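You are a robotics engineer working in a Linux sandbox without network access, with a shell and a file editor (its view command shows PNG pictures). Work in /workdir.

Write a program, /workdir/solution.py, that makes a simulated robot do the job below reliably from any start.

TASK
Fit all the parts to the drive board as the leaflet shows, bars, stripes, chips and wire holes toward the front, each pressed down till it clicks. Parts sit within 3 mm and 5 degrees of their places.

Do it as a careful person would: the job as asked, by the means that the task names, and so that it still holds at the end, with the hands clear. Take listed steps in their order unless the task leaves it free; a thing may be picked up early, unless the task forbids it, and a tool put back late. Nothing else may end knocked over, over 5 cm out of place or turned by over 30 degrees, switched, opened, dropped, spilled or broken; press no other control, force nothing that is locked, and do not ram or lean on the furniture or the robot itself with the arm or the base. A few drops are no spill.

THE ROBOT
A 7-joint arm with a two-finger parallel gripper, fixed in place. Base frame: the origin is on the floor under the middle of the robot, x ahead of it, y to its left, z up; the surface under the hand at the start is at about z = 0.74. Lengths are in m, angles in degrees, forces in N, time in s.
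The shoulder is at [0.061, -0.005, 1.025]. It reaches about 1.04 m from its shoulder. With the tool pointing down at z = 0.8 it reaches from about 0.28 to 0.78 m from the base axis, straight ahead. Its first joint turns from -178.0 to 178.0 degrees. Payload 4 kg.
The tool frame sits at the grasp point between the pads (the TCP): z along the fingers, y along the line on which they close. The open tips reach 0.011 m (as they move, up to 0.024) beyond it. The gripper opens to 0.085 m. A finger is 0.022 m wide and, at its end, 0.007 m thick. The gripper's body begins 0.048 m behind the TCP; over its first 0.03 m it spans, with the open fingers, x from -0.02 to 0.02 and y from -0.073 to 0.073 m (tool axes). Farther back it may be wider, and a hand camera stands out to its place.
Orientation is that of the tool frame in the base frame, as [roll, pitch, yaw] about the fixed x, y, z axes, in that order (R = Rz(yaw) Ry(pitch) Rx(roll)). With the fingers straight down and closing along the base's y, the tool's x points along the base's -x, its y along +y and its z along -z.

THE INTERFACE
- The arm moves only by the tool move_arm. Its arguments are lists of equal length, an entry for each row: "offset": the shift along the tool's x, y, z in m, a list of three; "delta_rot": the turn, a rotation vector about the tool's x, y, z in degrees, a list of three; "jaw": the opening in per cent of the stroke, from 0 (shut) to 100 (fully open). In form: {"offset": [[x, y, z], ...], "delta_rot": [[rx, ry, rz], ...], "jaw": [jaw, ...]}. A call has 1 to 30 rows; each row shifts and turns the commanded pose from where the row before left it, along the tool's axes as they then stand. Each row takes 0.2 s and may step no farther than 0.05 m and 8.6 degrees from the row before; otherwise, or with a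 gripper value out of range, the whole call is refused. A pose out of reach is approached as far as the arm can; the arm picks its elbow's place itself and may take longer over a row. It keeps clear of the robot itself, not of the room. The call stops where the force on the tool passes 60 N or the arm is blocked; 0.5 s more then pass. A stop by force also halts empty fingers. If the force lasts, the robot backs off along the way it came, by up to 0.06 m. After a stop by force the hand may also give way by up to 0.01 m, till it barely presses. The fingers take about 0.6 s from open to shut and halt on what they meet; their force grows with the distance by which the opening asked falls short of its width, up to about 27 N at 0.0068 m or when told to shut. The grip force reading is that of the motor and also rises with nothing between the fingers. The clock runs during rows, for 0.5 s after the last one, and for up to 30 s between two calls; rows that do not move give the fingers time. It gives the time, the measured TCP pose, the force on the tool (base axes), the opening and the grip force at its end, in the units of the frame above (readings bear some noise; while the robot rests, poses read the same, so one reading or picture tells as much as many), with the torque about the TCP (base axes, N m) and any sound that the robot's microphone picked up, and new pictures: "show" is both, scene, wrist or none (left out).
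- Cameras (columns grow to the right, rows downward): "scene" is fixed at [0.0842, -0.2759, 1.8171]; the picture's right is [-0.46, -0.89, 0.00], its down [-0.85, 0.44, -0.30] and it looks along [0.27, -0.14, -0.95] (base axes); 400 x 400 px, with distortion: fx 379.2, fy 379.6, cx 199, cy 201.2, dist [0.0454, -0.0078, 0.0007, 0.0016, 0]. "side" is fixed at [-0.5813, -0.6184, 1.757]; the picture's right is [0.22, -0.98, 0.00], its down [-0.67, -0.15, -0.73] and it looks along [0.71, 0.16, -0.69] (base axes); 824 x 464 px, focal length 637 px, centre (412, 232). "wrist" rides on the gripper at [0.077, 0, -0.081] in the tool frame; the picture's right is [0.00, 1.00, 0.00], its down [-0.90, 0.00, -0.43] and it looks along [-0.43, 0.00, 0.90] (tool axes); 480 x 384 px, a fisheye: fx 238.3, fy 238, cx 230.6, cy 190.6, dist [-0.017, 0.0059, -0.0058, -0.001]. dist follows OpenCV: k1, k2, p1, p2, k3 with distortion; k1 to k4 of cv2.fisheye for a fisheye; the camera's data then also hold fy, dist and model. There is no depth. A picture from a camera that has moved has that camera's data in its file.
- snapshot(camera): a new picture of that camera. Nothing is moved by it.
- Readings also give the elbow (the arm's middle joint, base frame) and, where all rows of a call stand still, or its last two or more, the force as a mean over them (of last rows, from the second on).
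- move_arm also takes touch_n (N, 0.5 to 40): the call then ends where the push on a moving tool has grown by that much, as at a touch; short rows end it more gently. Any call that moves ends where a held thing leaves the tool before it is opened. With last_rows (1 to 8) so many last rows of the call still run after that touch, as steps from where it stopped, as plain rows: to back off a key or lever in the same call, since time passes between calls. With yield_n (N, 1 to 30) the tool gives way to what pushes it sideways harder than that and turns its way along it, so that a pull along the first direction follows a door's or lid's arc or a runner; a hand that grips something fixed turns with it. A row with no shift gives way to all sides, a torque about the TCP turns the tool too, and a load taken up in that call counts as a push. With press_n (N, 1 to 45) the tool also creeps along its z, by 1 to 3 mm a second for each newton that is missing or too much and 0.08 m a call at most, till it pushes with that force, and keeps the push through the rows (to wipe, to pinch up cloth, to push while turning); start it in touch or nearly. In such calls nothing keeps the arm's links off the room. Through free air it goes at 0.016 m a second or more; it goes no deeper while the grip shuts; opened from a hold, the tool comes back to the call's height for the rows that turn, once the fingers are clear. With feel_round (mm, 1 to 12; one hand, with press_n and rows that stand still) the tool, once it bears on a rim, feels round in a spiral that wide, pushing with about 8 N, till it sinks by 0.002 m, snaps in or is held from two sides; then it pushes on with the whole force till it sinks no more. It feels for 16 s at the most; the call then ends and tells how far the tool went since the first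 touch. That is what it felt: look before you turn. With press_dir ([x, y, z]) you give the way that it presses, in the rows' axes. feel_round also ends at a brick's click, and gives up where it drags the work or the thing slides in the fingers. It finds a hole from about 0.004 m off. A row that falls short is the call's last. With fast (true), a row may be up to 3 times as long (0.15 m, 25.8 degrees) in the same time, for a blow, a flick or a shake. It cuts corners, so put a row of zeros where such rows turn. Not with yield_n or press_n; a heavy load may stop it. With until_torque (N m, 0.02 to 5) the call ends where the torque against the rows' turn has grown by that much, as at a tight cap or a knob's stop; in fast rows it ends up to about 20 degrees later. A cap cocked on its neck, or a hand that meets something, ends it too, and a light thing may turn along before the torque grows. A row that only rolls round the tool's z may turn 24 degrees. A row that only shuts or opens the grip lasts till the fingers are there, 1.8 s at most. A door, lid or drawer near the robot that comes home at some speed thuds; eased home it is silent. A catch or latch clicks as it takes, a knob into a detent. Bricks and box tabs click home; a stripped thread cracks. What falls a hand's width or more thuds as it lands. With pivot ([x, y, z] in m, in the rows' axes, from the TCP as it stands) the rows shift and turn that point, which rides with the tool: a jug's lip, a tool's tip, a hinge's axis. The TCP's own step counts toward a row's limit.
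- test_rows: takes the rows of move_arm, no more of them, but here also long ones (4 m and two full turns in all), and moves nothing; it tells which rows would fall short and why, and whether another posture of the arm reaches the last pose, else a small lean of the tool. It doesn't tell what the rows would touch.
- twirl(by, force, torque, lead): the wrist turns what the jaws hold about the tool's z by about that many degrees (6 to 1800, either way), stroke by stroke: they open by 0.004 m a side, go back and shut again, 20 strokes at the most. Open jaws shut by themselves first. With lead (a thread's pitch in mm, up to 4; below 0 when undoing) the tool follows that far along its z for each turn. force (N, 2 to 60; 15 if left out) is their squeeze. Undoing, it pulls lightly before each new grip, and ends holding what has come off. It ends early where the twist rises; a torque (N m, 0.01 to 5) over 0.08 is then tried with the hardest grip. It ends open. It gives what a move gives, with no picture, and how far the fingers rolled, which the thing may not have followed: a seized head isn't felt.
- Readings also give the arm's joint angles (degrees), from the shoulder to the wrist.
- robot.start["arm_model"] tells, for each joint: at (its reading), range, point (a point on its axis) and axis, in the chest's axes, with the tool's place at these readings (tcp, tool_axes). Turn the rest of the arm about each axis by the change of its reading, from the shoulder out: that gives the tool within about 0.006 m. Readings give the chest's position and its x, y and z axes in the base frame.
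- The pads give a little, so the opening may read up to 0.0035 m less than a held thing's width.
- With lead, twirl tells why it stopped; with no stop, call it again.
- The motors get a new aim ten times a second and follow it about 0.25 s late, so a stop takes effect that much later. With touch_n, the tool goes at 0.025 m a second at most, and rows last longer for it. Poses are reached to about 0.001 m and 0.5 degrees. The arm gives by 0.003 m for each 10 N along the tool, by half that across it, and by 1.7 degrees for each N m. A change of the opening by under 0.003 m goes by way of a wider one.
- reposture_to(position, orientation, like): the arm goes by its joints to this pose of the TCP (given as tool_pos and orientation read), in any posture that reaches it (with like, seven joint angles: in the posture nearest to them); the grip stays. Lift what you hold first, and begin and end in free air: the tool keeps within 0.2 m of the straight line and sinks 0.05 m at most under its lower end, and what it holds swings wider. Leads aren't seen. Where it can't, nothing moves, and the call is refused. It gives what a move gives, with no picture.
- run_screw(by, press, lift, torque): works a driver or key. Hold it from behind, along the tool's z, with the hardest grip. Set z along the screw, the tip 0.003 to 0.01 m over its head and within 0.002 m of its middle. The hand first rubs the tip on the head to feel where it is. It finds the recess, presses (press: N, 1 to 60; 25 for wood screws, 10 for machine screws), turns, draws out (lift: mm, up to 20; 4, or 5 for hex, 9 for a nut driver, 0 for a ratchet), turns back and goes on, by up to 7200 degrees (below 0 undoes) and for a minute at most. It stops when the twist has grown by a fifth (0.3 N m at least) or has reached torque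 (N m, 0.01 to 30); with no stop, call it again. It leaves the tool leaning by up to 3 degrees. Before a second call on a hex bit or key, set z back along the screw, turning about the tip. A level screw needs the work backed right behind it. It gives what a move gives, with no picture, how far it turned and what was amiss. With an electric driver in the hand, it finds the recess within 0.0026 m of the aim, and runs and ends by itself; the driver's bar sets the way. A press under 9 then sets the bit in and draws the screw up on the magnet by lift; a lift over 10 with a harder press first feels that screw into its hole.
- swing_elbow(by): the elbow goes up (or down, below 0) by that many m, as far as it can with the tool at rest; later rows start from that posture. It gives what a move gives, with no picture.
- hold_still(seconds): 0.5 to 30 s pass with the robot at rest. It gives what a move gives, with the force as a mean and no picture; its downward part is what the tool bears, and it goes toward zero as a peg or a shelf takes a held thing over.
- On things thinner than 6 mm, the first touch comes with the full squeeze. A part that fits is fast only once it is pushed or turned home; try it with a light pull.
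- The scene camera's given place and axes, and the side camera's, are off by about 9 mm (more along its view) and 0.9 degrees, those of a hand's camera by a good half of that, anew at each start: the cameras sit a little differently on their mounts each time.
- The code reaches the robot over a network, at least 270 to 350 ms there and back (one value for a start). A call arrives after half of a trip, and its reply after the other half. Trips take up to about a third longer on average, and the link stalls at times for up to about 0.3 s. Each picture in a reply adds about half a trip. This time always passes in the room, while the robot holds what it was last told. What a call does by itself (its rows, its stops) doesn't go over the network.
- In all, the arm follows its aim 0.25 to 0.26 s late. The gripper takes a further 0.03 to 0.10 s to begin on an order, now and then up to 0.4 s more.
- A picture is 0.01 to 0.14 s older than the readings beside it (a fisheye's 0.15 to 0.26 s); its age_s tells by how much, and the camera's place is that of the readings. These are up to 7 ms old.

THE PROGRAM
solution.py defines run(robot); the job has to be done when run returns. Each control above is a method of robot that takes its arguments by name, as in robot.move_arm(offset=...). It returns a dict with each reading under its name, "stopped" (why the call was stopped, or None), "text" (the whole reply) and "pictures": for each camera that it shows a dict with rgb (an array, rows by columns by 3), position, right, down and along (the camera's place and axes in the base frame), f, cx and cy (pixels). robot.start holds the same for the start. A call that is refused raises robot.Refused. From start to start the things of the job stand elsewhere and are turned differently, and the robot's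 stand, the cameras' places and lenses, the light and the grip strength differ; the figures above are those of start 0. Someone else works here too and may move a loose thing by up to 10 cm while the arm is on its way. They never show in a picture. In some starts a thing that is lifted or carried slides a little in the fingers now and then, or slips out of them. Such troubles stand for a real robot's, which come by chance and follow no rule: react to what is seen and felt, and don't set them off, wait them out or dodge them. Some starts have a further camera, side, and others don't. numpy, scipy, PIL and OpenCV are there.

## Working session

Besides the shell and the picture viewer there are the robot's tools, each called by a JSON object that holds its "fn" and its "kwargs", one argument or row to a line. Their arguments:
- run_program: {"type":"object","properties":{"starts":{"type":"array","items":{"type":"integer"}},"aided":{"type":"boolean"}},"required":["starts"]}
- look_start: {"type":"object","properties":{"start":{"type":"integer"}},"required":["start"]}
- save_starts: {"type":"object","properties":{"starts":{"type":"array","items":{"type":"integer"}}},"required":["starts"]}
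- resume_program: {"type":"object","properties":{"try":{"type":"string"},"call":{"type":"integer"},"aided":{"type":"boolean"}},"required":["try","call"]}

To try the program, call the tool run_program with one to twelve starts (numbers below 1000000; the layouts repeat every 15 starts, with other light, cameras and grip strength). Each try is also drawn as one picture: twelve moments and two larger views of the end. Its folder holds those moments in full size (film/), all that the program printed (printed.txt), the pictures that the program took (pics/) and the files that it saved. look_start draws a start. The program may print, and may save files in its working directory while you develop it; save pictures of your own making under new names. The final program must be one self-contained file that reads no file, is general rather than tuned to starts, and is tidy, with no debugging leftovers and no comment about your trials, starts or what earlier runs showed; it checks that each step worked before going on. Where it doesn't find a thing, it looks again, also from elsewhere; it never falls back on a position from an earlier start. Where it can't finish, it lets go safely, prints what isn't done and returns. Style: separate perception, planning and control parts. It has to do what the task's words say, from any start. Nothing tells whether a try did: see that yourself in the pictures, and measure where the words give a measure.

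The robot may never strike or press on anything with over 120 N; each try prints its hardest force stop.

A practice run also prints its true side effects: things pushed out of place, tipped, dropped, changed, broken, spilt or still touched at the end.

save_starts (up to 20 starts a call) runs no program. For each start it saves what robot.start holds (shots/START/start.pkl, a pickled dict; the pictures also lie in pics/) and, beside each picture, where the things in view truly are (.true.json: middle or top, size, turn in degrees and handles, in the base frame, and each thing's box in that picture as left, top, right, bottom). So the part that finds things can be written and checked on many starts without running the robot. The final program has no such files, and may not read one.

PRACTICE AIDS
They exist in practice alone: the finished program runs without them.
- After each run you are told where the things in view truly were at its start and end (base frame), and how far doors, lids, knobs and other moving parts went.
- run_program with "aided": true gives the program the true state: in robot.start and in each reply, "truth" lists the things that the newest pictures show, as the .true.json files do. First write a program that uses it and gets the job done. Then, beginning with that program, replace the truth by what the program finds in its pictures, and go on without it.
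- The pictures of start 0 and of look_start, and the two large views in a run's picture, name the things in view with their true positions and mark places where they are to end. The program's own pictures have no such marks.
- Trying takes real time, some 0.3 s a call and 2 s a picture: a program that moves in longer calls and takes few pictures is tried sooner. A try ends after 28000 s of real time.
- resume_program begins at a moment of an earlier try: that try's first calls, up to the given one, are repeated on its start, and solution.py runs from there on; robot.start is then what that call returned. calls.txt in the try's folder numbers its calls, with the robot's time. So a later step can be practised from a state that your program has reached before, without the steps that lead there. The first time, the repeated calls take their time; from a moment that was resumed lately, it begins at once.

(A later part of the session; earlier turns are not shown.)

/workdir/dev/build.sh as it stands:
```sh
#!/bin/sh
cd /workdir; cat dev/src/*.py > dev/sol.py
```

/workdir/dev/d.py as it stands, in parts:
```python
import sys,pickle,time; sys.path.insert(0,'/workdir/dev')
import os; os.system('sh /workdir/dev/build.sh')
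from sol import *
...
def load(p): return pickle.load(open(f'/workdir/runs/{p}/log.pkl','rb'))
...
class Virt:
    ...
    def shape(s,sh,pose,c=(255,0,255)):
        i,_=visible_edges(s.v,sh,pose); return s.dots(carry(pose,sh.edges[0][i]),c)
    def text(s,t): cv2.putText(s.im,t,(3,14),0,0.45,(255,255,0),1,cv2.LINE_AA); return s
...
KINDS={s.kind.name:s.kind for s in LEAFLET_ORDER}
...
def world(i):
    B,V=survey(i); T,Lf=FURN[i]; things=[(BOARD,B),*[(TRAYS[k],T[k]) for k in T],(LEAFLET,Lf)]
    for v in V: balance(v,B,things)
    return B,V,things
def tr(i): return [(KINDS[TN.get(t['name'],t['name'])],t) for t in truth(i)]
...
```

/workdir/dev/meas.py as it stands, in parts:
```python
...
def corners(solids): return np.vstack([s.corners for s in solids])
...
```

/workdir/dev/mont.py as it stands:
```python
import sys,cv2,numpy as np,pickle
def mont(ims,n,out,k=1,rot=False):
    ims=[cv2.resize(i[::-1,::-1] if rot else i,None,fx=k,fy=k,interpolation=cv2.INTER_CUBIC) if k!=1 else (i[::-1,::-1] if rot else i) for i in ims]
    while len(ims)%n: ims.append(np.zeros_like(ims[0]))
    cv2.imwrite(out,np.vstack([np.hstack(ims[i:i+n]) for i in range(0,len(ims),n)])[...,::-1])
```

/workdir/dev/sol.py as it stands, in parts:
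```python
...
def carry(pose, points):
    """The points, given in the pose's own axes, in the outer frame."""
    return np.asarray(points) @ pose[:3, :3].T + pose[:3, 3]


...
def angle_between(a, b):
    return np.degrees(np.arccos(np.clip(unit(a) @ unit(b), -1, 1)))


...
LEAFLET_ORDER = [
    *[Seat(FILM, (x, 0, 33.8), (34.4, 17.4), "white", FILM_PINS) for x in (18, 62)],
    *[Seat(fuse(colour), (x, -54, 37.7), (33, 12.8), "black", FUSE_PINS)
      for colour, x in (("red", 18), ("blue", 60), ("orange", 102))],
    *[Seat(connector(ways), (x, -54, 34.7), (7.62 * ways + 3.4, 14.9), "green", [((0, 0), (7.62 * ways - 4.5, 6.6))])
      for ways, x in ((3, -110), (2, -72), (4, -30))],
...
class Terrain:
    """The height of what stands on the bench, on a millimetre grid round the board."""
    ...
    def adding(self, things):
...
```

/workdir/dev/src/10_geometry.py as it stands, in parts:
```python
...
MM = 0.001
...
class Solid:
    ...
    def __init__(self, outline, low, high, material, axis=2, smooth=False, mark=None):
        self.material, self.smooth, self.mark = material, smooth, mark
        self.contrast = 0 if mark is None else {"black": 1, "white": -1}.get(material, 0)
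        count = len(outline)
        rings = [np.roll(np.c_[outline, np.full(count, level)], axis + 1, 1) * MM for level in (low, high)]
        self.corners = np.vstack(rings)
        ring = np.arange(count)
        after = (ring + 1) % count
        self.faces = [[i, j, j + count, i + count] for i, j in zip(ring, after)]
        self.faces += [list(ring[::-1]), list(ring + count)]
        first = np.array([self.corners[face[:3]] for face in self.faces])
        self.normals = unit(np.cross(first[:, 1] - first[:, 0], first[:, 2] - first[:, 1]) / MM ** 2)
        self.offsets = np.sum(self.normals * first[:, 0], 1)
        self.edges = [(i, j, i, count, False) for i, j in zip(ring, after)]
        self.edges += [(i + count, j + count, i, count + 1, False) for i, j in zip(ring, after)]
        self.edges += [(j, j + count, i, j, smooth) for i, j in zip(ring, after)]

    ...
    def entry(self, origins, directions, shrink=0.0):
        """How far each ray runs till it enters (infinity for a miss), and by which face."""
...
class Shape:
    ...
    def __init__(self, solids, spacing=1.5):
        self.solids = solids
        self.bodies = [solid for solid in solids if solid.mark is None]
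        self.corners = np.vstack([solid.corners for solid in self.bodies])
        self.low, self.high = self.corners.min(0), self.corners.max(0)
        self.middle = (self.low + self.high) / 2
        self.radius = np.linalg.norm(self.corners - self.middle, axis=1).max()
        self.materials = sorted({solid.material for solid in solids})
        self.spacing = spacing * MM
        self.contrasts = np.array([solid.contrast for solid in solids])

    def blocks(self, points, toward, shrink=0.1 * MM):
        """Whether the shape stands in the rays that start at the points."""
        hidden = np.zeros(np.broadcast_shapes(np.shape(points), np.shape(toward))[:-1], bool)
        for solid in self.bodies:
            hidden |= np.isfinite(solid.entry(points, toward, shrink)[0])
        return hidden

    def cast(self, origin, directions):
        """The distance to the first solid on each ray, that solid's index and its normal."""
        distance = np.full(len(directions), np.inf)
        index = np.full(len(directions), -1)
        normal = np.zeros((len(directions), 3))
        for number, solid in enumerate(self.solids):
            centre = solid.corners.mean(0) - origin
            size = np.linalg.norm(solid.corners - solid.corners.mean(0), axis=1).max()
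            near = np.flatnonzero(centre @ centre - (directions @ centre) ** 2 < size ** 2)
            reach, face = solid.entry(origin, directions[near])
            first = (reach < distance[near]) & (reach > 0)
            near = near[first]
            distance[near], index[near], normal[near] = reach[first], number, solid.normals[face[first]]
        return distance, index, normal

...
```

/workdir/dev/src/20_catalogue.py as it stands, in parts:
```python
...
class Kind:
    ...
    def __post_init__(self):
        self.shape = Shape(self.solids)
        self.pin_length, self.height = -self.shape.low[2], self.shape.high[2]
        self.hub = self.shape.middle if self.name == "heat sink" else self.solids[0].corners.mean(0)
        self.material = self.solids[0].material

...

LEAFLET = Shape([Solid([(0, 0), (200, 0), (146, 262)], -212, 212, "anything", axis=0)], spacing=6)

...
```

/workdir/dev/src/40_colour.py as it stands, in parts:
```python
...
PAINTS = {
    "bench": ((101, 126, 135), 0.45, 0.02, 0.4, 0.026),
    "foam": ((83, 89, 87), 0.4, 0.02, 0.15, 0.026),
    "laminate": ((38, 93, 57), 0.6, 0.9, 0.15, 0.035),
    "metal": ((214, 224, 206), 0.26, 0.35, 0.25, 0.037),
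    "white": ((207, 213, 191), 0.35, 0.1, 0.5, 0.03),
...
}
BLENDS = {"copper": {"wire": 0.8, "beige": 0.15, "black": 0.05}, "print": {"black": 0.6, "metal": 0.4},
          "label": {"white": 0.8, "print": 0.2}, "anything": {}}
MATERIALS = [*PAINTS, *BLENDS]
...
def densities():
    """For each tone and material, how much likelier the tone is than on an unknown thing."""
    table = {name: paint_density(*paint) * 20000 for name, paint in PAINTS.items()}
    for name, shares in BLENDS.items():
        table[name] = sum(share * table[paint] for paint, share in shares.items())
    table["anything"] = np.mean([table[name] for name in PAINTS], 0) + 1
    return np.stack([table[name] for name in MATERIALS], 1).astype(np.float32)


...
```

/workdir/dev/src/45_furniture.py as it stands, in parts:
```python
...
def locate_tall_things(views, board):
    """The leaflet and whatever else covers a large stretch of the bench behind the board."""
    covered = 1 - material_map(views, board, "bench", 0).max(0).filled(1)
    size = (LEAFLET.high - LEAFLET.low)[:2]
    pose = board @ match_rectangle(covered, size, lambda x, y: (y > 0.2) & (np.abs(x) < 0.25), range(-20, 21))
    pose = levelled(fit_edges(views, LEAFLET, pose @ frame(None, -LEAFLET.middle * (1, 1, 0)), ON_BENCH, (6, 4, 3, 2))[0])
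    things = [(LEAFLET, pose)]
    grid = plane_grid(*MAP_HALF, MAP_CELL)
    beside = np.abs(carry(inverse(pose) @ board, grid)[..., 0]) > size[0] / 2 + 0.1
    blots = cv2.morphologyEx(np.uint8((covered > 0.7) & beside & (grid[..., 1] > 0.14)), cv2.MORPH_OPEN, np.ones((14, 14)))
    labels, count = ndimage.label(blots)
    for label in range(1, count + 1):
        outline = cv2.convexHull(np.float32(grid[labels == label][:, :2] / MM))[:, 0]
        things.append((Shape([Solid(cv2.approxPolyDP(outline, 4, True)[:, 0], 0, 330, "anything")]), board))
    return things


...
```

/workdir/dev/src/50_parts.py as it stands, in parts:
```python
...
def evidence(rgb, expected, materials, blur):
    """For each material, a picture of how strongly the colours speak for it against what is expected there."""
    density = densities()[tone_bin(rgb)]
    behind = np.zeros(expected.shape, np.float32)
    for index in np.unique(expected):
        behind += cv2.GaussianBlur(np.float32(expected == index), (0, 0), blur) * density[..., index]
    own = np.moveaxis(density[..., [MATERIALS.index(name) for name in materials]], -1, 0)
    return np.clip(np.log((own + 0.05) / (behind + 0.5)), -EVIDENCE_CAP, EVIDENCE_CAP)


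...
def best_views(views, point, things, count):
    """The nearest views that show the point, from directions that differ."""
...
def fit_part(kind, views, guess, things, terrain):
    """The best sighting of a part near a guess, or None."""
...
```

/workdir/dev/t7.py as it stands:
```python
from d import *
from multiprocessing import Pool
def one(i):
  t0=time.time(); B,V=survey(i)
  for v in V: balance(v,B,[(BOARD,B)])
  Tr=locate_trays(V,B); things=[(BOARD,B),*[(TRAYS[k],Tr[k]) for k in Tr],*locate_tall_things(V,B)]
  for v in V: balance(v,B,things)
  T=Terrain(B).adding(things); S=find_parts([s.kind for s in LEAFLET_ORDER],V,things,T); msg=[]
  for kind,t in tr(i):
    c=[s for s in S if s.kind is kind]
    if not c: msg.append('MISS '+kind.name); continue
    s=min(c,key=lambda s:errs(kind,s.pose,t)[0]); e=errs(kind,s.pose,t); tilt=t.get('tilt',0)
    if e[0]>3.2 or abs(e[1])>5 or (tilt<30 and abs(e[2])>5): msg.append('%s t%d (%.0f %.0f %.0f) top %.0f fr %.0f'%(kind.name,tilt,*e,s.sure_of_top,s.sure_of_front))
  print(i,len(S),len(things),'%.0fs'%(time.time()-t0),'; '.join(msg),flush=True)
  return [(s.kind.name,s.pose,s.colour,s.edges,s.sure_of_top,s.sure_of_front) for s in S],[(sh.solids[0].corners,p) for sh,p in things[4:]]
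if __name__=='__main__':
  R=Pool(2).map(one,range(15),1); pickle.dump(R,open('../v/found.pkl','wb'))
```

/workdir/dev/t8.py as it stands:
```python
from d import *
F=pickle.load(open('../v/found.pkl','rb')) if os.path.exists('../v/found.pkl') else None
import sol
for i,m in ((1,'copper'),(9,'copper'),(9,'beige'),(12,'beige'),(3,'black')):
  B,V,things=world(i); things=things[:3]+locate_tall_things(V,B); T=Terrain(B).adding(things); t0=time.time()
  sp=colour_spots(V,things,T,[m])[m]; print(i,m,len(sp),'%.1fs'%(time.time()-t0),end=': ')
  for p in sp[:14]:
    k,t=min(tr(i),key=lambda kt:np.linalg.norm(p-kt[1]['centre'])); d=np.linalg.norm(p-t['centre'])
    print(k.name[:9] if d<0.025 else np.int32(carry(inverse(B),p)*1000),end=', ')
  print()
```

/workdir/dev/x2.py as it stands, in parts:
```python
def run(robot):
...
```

```bash
cd /workdir/dev && python - <<'E'
s=open('src/50_parts.py').read()
s=s.replace('''    behind = np.zeros(expected.shape, np.float32)''','''    behind = 0.4 * density[..., MATERIALS.index("anything")]''')
s=s.replace("np.log((own + 0.05) / (behind + 0.5))","np.log((own + 0.05) / behind)")
open('src/50_parts.py','w').write(s)
s=open('src/40_colour.py').read()
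s=s.replace('''np.mean([table[name] for name in PAINTS], 0) + 1''','''np.mean([table[name] for name in PAINTS if name not in ("bench", "foam")], 0) + 1''')
s=s.replace('''{"wire": 0.8, "beige": 0.15, "black": 0.05}''','''{"wire": 0.9, "beige": 0.05, "black": 0.05}''')
open('src/40_colour.py','w').write(s)
E
python t8.py; cat > t9.py <<'E'
from d import *
import cProfile,pstats
B,V,things=world(9); T=Terrain(B).adding(things)
def f():
  for kind,t in tr(9)[::3]:
    c=np.array(t['centre']); fit_part(kind,best_views(V,c,things,4),c,things,T)
f(); cProfile.run('f()','/tmp/p'); pstats.Stats('/tmp/p').sort_stats('cumtime').print_stats(18)
E
OMP_NUM_THREADS=1 python t9.py | cut -c1-130 | grep -v '^$' | sed 's#/workdir/dev/##'
```

```text
1 copper 2 0.7s: ring indu, [-580 -350   24], 
9 copper 3 0.7s: ring indu, round cap, [170  79  24], 
9 beige 66 0.7s: power mod, [ 10 179  32], [145 154  24], relay, [-164  219   61], [-189  229   72], [50 99 14], [-64 179  14], [105 194  82], [-74 219  83], [ 70 199  82], relay, [165  89  24], [105 159   6], 
12 beige 68 0.7s: [290 169  24], power mod, power mod, relay, relay, [-159  254   83], [-64 209   6], [ 365 -135   24], [-84 214   9], [  0 194  24], [-29 204   6], [-124  214    6], [170 184  16], relay, 
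3 black 12 0.7s: relay, relay, round cap, relay, [-194   39   14], [-199  -10    6], [-194   64    6], [170  84   6], [ 175 -350   24], [-194   89    6], [315 -85  24], [215  59   6], 
Tue Dec 22 15:30:19 2026    /tmp/p
         2097300 function calls (2092508 primitive calls) in 5.636 seconds
   Ordered by: cumulative time
   List reduced from 269 to 18 due to restriction <18>
   ncalls  tottime  percall  cumtime  percall filename:lineno(function)
        1    0.000    0.000    5.636    5.636 {built-in method builtins.exec}
        1    0.000    0.000    5.636    5.636 <string>:1(<module>)
        1    0.000    0.000    5.636    5.636 t9.py:4(f)
        6    0.000    0.000    5.551    0.925 sol.py:1104(fit_part)
     1600    0.011    0.000    3.209    0.002 sol.py:528(visible_edges)
     1690    0.076    0.000    2.786    0.002 sol.py:477(shows)
      128    0.004    0.000    2.743    0.021 sol.py:1089(judge)
    10050    0.117    0.000    2.668    0.000 sol.py:158(blocks)
    73670    1.336    0.000    2.563    0.000 sol.py:117(entry)
   1734/6    0.000    0.000    2.517    0.420 {built-in method builtins.max}
       36    0.000    0.000    2.517    0.070 sol.py:1110(refined)
10294/7230    0.004    0.000    2.019    0.000 {built-in method builtins.sorted}
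       98    0.001    0.000    2.016    0.021 sol.py:1115(<genexpr>)
       36    0.004    0.000    1.789    0.050 sol.py:819(fit_edges)
   191147    1.387    0.000    1.387    0.000 {method 'reduce' of 'numpy.ufunc' objects}
     1088    0.201    0.000    1.122    0.001 sol.py:535(match_edges)
      128    0.006    0.000    1.059    0.008 sol.py:1048(mark_evidence)
      248    0.008    0.000    0.873    0.004 sol.py:1007(pose_scores)
```

```bash
cd /workdir/dev && python - <<'E'
s=open('src/10_geometry.py').read()
i=s.index('    def blocks('); j=s.index('    def cast(')
s=s[:i]+'''    def blocks(self, points, toward, shrink=0.1 * MM):
        """Whether the shape stands in the rays that start at the points."""
        points, toward = np.broadcast_arrays(points, toward)
        hidden = np.zeros(points.shape[:-1], bool)
        lines = self.centres - points[..., None, :]
        ahead = np.maximum(np.einsum("...sk,...k->...s", lines, toward), 0)
        near = np.einsum("...sk,...sk->...s", lines, lines) - ahead ** 2 < self.reaches ** 2
        for index in np.flatnonzero(near.reshape(-1, len(self.bodies)).any(0)):
            rays = near[..., index]
            hidden[rays] |= np.isfinite(self.bodies[index].entry(points[rays], toward[rays], shrink)[0])
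        return hidden

'''+s[j:]
s=s.replace('''        self.corners = np.vstack(rings)
''','''        self.corners = np.vstack(rings)
        self.centre = self.corners.mean(0)
        self.radius = np.linalg.norm(self.corners - self.centre, axis=1).max()
''')
s=s.replace('''        self.materials = sorted''','''        self.centres = np.array([solid.centre for solid in self.bodies])
        self.reaches = np.array([solid.radius for solid in self.bodies]) + MM
        self.materials = sorted''')
s=s.replace('''            centre = solid.corners.mean(0) - origin
            size = np.linalg.norm(solid.corners - solid.corners.mean(0), axis=1).max()
            near = np.flatnonzero(centre @ centre - (directions @ centre) ** 2 < size ** 2)
''','''            centre = solid.centre - origin
            near = np.flatnonzero(centre @ centre - (directions @ centre) ** 2 < solid.radius ** 2)
            if not len(near):
                continue
''')
open('src/10_geometry.py','w').write(s)
s=open('src/40_colour.py').read()
s=s.replace('''"anything": {}}''','''"anything": {}, "clutter": {}}''')
s=s.replace('''    return np.stack([table[name] for name in MATERIALS], 1)''','''    table["clutter"] = np.max([table[name] for name in PAINTS], 0)
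    return np.stack([table[name] for name in MATERIALS], 1)''')
open('src/40_colour.py','w').write(s)
E
sed -i 's/"anything", axis=0/"clutter", axis=0/; s/self.solids\[0\].corners.mean(0)/self.solids[0].centre/' src/20_catalogue.py; sed -i 's/0, 330, "anything"/0, 330, "clutter"/' src/45_furniture.py
time OMP_NUM_THREADS=1 python t7.py
```

```text
1 19 7 40s film capacitor t90 (7 1 1) top 45 fr inf; 4-way connector t21 (9 139 180) top 40 fr 273
0 18 7 42s film capacitor t0 (8 179 -1) top 1160 fr inf
2 19 6 31s relay t0 (1 5 3) top 1644 fr 560
3 19 6 30s 
4 19 6 36s round capacitor t0 (1 1 -6) top 4606 fr 177
5 19 7 37s 3-way connector t0 (1 1 179) top 1626 fr 2; 4-way connector t0 (2 0 180) top 2645 fr 20; round capacitor t0 (2 2 -7) top 4530 fr 270
6 19 6 34s 3-way connector t0 (2 1 -179) top 1223 fr 6
7 19 6 32s 3-way connector t0 (2 0 179) top 1419 fr 8
8 19 7 34s round capacitor t0 (1 1 52) top 6347 fr 75
9 19 6 34s 3-way connector t0 (2 1 -180) top 462 fr 84
10 18 7 37s film capacitor t66 (8 48 -0) top 329 fr inf; relay t0 (4 11 -2) top 1745 fr 583; round capacitor t0 (382 90 99) top 1588 fr 360
11 19 7 46s 
12 18 5 36s 
13 19 7 30s 
14 19 6 35s 
real	4m42.967s
user	8m31.860s
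sys	0m9.733s
```

```bash
cd /workdir/dev && cat > t3.py <<'E'
from d import *
F=pickle.load(open('../v/found.pkl','rb')); ims=[]
for i in range(15):
    B,V,things=world(i); S=F[i][0]
    import collections; miss=collections.Counter(s.kind.name for s in LEAFLET_ORDER)-collections.Counter(s[0] for s in S)
    if miss: print(i,miss)
    for n,p,c,e,a,b in S:
        if n=='heat sink':
            sh=KINDS[n].shape; m=carry(p,sh.middle); vs=best_views(V,m,things,2)
            ims+=[Virt(vs[0],m,0.035,170).text('%d %.2f %.2f %d'%(i,c,e,a)).im]+[Virt(v,m,0.035,170).shape(sh,p).text('tilt %d'%angle_between(p[:3,2],Z)).im for v in (vs*2)[:2]]
    print(i,[(n[:5],round(c,2),round(e,2),round(angle_between(p[:3,2],Z))) for n,p,c,e,a,b in S if n=='transformer' or c<0.3 or e<0.55])
mont(ims,9,'../v/t.png')
E
python t3.py | sed 's/np.float64//g'
```

```text
0 Counter({'heat sink': 1})
0 [('trans', (0.71), (0.84), 22), ('round', (0.27), (0.69), 0)]
1 [('trans', (0.5), (0.77), 90)]
2 [('trans', (0.6), (0.87), 1), ('round', (0.3), (0.71), 1)]
3 [('trans', (0.64), (0.88), 1)]
4 [('trans', (0.53), (0.79), 2), ('heat ', (0.28), (0.44), 68)]
5 [('trans', (0.52), (0.82), 3), ('heat ', (0.43), (0.51), 19)]
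6 [('trans', (0.61), (0.82), 2)]
7 [('trans', (0.59), (0.9), 1), ('round', (0.28), (0.77), 1)]
8 [('trans', (0.64), (0.88), 2)]
9 [('trans', (0.48), (0.82), 1), ('heat ', (0.25), (0.37), 85)]
10 Counter({'round capacitor': 1})
10 [('trans', (0.57), (0.58), 8), ('relay', (0.67), (0.5), 11), ('heat ', (0.18), (0.47), 48)]
11 [('trans', (0.62), (0.8), 2), ('heat ', (0.34), (0.52), 3)]
12 Counter({'round capacitor': 1})
12 [('trans', (0.68), (0.9), 2)]
13 [('trans', (0.65), (0.81), 1), ('heat ', (0.21), (0.55), 119)]Traceback (most recent call last):
  File "/workdir/dev/t3.py", line 10, in <module>
    ims+=[Virt(vs[0],m,0.035,170).text('%d %.2f %.2f %d'%(i,c,e,a)).im]+[Virt(v,m,0.035,170).shape(sh,p).text('tilt %d'%angle_between(p[:3,2],Z)).im for v in (vs*2)[:2]]
               ~~^^^
IndexError: list index out of range
```

View /workdir/v/t.png

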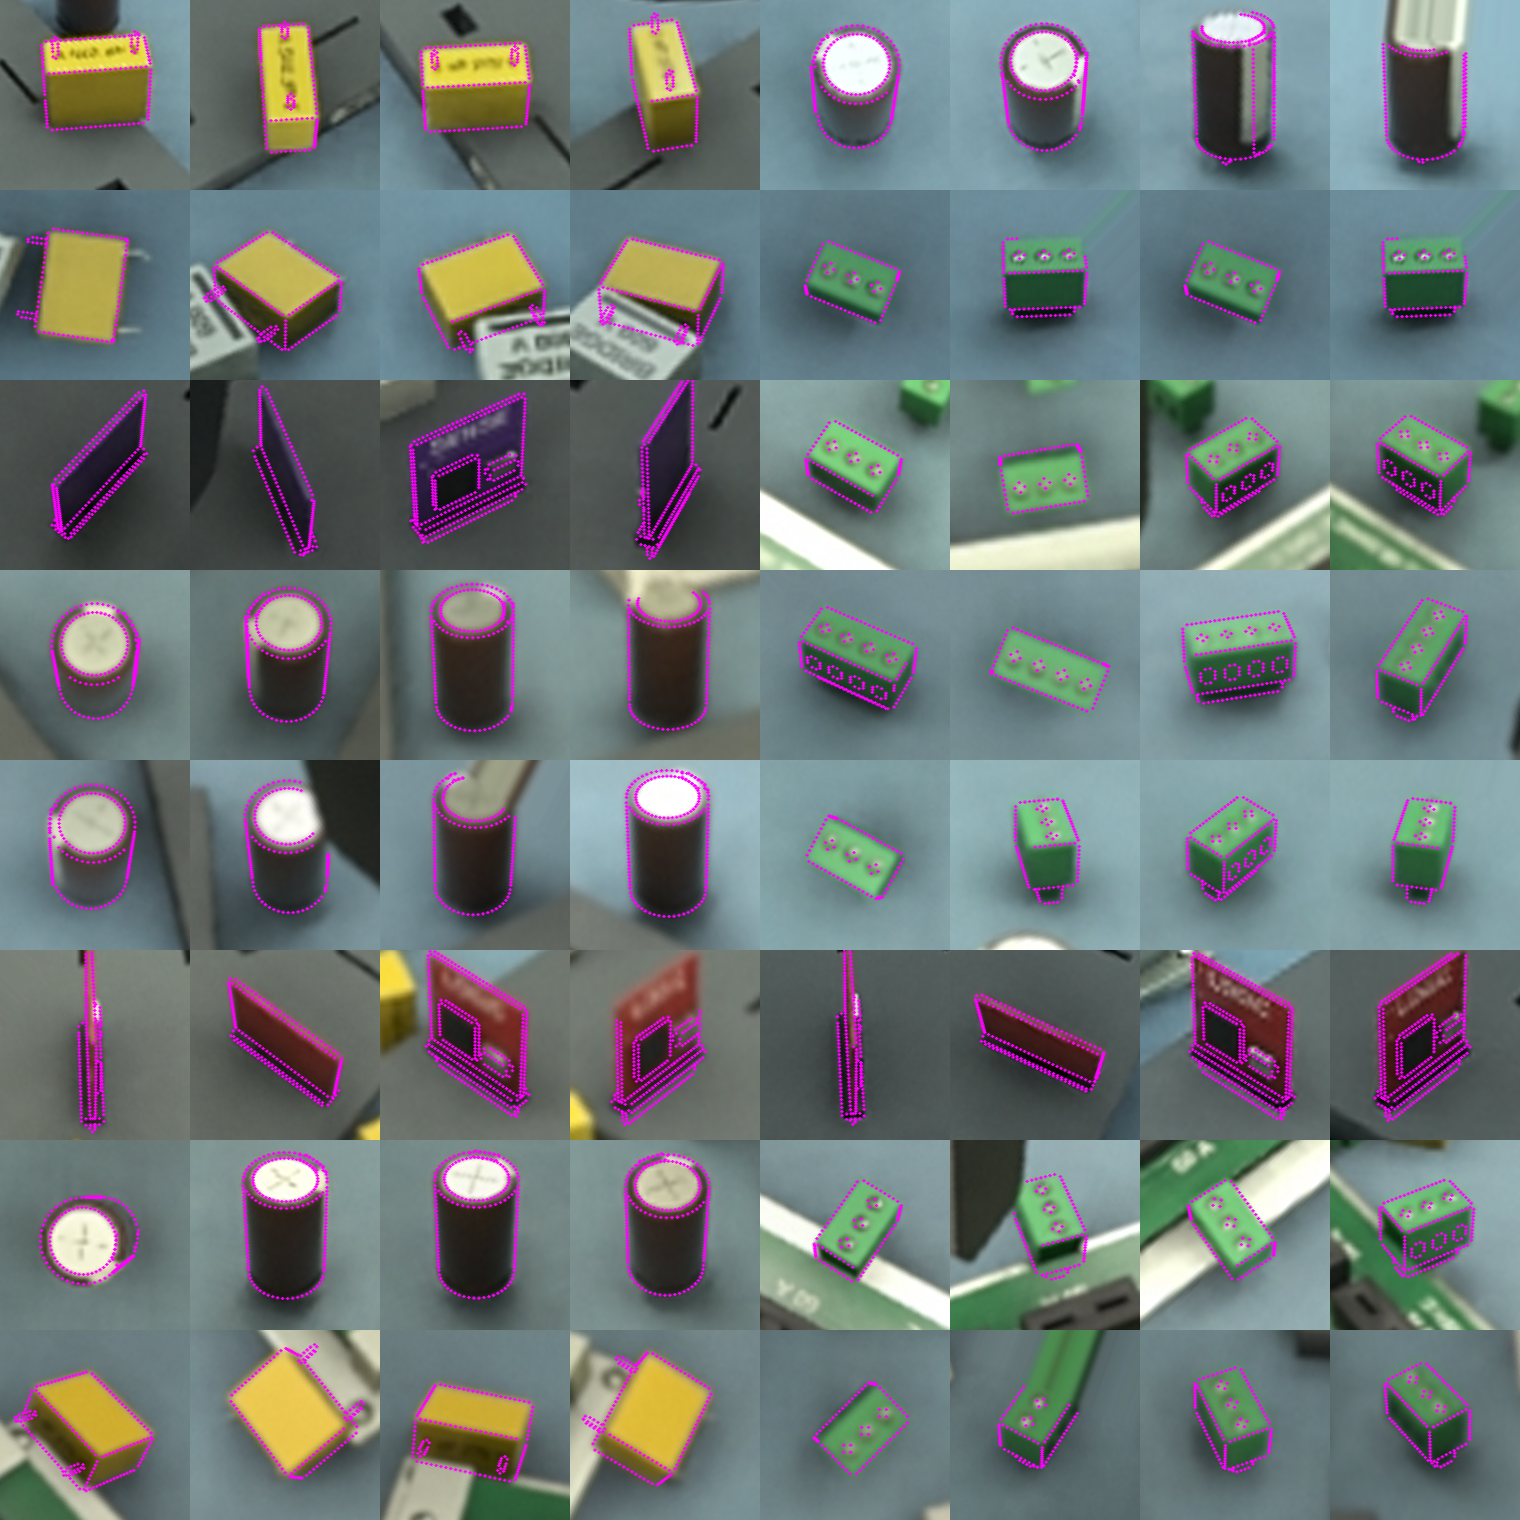

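```bash
cd /workdir/dev && cat > t3.py <<'E'
from d import *
F=pickle.load(open('../v/found.pkl','rb')); ims=[]
for i in range(15):
    B,V,things=world(i); S=F[i][0]
    for n,p,c,e,a,b in S:
        if n=='heat sink':
            sh=KINDS[n].shape; m=carry(p,sh.middle); vs=best_views(V,m,things,2) or V[:1]
            ims+=[Virt(vs[0],m,0.035,170).text('%d %.2f %.2f %d'%(i,c,e,a)).im]+[Virt(v,m,0.035,170).shape(sh,p).text('tilt %d'%angle_between(p[:3,2],Z)).im for v in (vs*2)[:2]]
mont(ims,9,'../v/t.png')
E
python t3.py && echo ok
```

```text
ok
```

View /workdir/v/t.png

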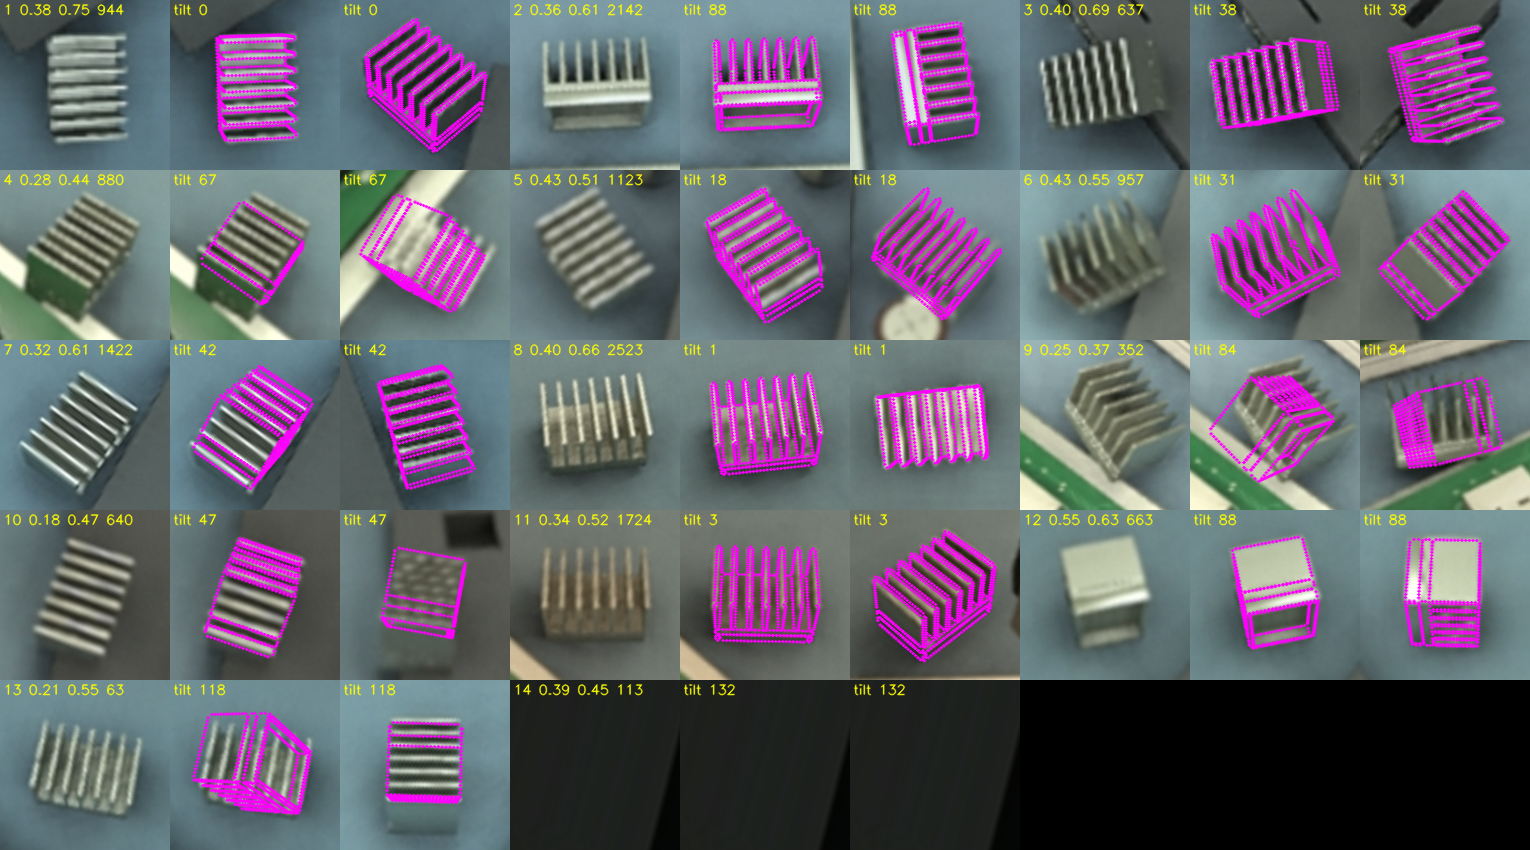

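```bash
cd /workdir && ls -la . dev dev/src && wc -l dev/src/*
```

```text
.:
total 76
drwxr-xr-x  8 agent agent  4096 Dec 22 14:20 .
drwxr-xr-x 22 root  root   4096 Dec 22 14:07 ..
drwxr-xr-x  3 agent agent  4096 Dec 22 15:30 dev
drwxr-xr-x  2 agent agent  4096 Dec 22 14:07 pics
drwxr-xr-x 25 agent agent  4096 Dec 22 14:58 runs
drwxr-xr-x 17 agent agent  4096 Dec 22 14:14 shots
-rw-r--r--  1 agent agent 36473 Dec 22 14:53 solution.py
drwxr-xr-x  3 agent agent  4096 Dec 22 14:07 start0
drwxr-xr-x  2 agent agent  4096 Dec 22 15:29 v

dev:
total 216
drwxr-xr-x 3 agent agent  4096 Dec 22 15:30 .
drwxr-xr-x 8 agent agent  4096 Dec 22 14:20 ..
-rw-r--r-- 1 agent agent  1134 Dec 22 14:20 ba0.py
-rw-r--r-- 1 agent agent   607 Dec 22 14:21 ba1.py
-rw-r--r-- 1 agent agent  4784 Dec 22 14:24 ba2.py
-rw-r--r-- 1 agent agent  3841 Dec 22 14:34 base.py
-rwxr-xr-x 1 agent agent    53 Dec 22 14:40 build.sh
-rw-r--r-- 1 agent agent   890 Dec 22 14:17 camu.py
-rw-r--r-- 1 agent agent  1462 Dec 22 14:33 crop.py
-rw-r--r-- 1 agent agent  3632 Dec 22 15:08 d.py
-rw-r--r-- 1 agent agent  1100 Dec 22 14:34 ex1.py
-rw-r--r-- 1 agent agent  1224 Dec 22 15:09 fitc.py
-rw-r--r-- 1 agent agent  1225 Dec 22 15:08 gt.py
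-rw-r--r-- 1 agent agent  1759 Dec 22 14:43 m1.py
-rw-r--r-- 1 agent agent   477 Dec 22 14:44 m2.py
-rw-r--r-- 1 agent agent  3937 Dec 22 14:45 m3.py
-rw-r--r-- 1 agent agent   952 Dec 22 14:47 m4.py
-rw-r--r-- 1 agent agent   953 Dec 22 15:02 m5.py
-rw-r--r-- 1 agent agent  2882 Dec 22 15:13 m6.py
-rw-r--r-- 1 agent agent  3399 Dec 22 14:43 meas.py
-rw-r--r-- 1 agent agent    74 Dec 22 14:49 mk.sh
-rw-r--r-- 1 agent agent   369 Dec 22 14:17 mont.py
-rw-r--r-- 1 agent agent   770 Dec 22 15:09 pl.py
-rw-r--r-- 1 agent agent  1532 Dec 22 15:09 px.py
-rw-r--r-- 1 agent agent 68111 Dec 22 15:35 sol.py
drwxr-xr-x 2 agent agent  4096 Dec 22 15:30 src
-rw-r--r-- 1 agent agent   752 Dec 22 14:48 t1.py
-rw-r--r-- 1 agent agent   445 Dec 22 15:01 t2.py
-rw-r--r-- 1 agent agent   468 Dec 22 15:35 t3.py
-rw-r--r-- 1 agent agent   540 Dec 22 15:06 t4.py
-rw-r--r-- 1 agent agent  1281 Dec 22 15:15 t5.py
-rw-r--r-- 1 agent agent   587 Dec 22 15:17 t6.py
-rw-r--r-- 1 agent agent  1061 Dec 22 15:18 t7.py
-rw-r--r-- 1 agent agent   606 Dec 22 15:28 t8.py
-rw-r--r-- 1 agent agent   301 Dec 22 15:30 t9.py
-rw-r--r-- 1 agent agent  2120 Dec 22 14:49 x1.py
-rw-r--r-- 1 agent agent  1652 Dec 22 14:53 x2.py

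dev/src:
total 96
drwxr-xr-x 2 agent agent  4096 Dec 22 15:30 .
drwxr-xr-x 3 agent agent  4096 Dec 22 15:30 ..
-rw-r--r-- 1 agent agent   482 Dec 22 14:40 00_head.py
-rw-r--r-- 1 agent agent 10084 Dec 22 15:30 10_geometry.py
-rw-r--r-- 1 agent agent  9116 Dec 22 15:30 20_catalogue.py
-rw-r--r-- 1 agent agent  7629 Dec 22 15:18 30_views.py
-rw-r--r-- 1 agent agent  6006 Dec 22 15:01 35_board.py
-rw-r--r-- 1 agent agent  4907 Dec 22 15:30 40_colour.py
-rw-r--r-- 1 agent agent  6007 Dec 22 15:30 45_furniture.py
-rw-r--r-- 1 agent agent 15005 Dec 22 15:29 50_parts.py
-rw-r--r-- 1 agent agent  5158 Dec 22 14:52 60_kinematics.py
-rw-r--r-- 1 agent agent  3717 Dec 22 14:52 80_arm.py
   15 dev/src/00_head.py
  226 dev/src/10_geometry.py
  185 dev/src/20_catalogue.py
  154 dev/src/30_views.py
  119 dev/src/35_board.py
   94 dev/src/40_colour.py
  114 dev/src/45_furniture.py
  280 dev/src/50_parts.py
   96 dev/src/60_kinematics.py
   86 dev/src/80_arm.py
 1369 total
```

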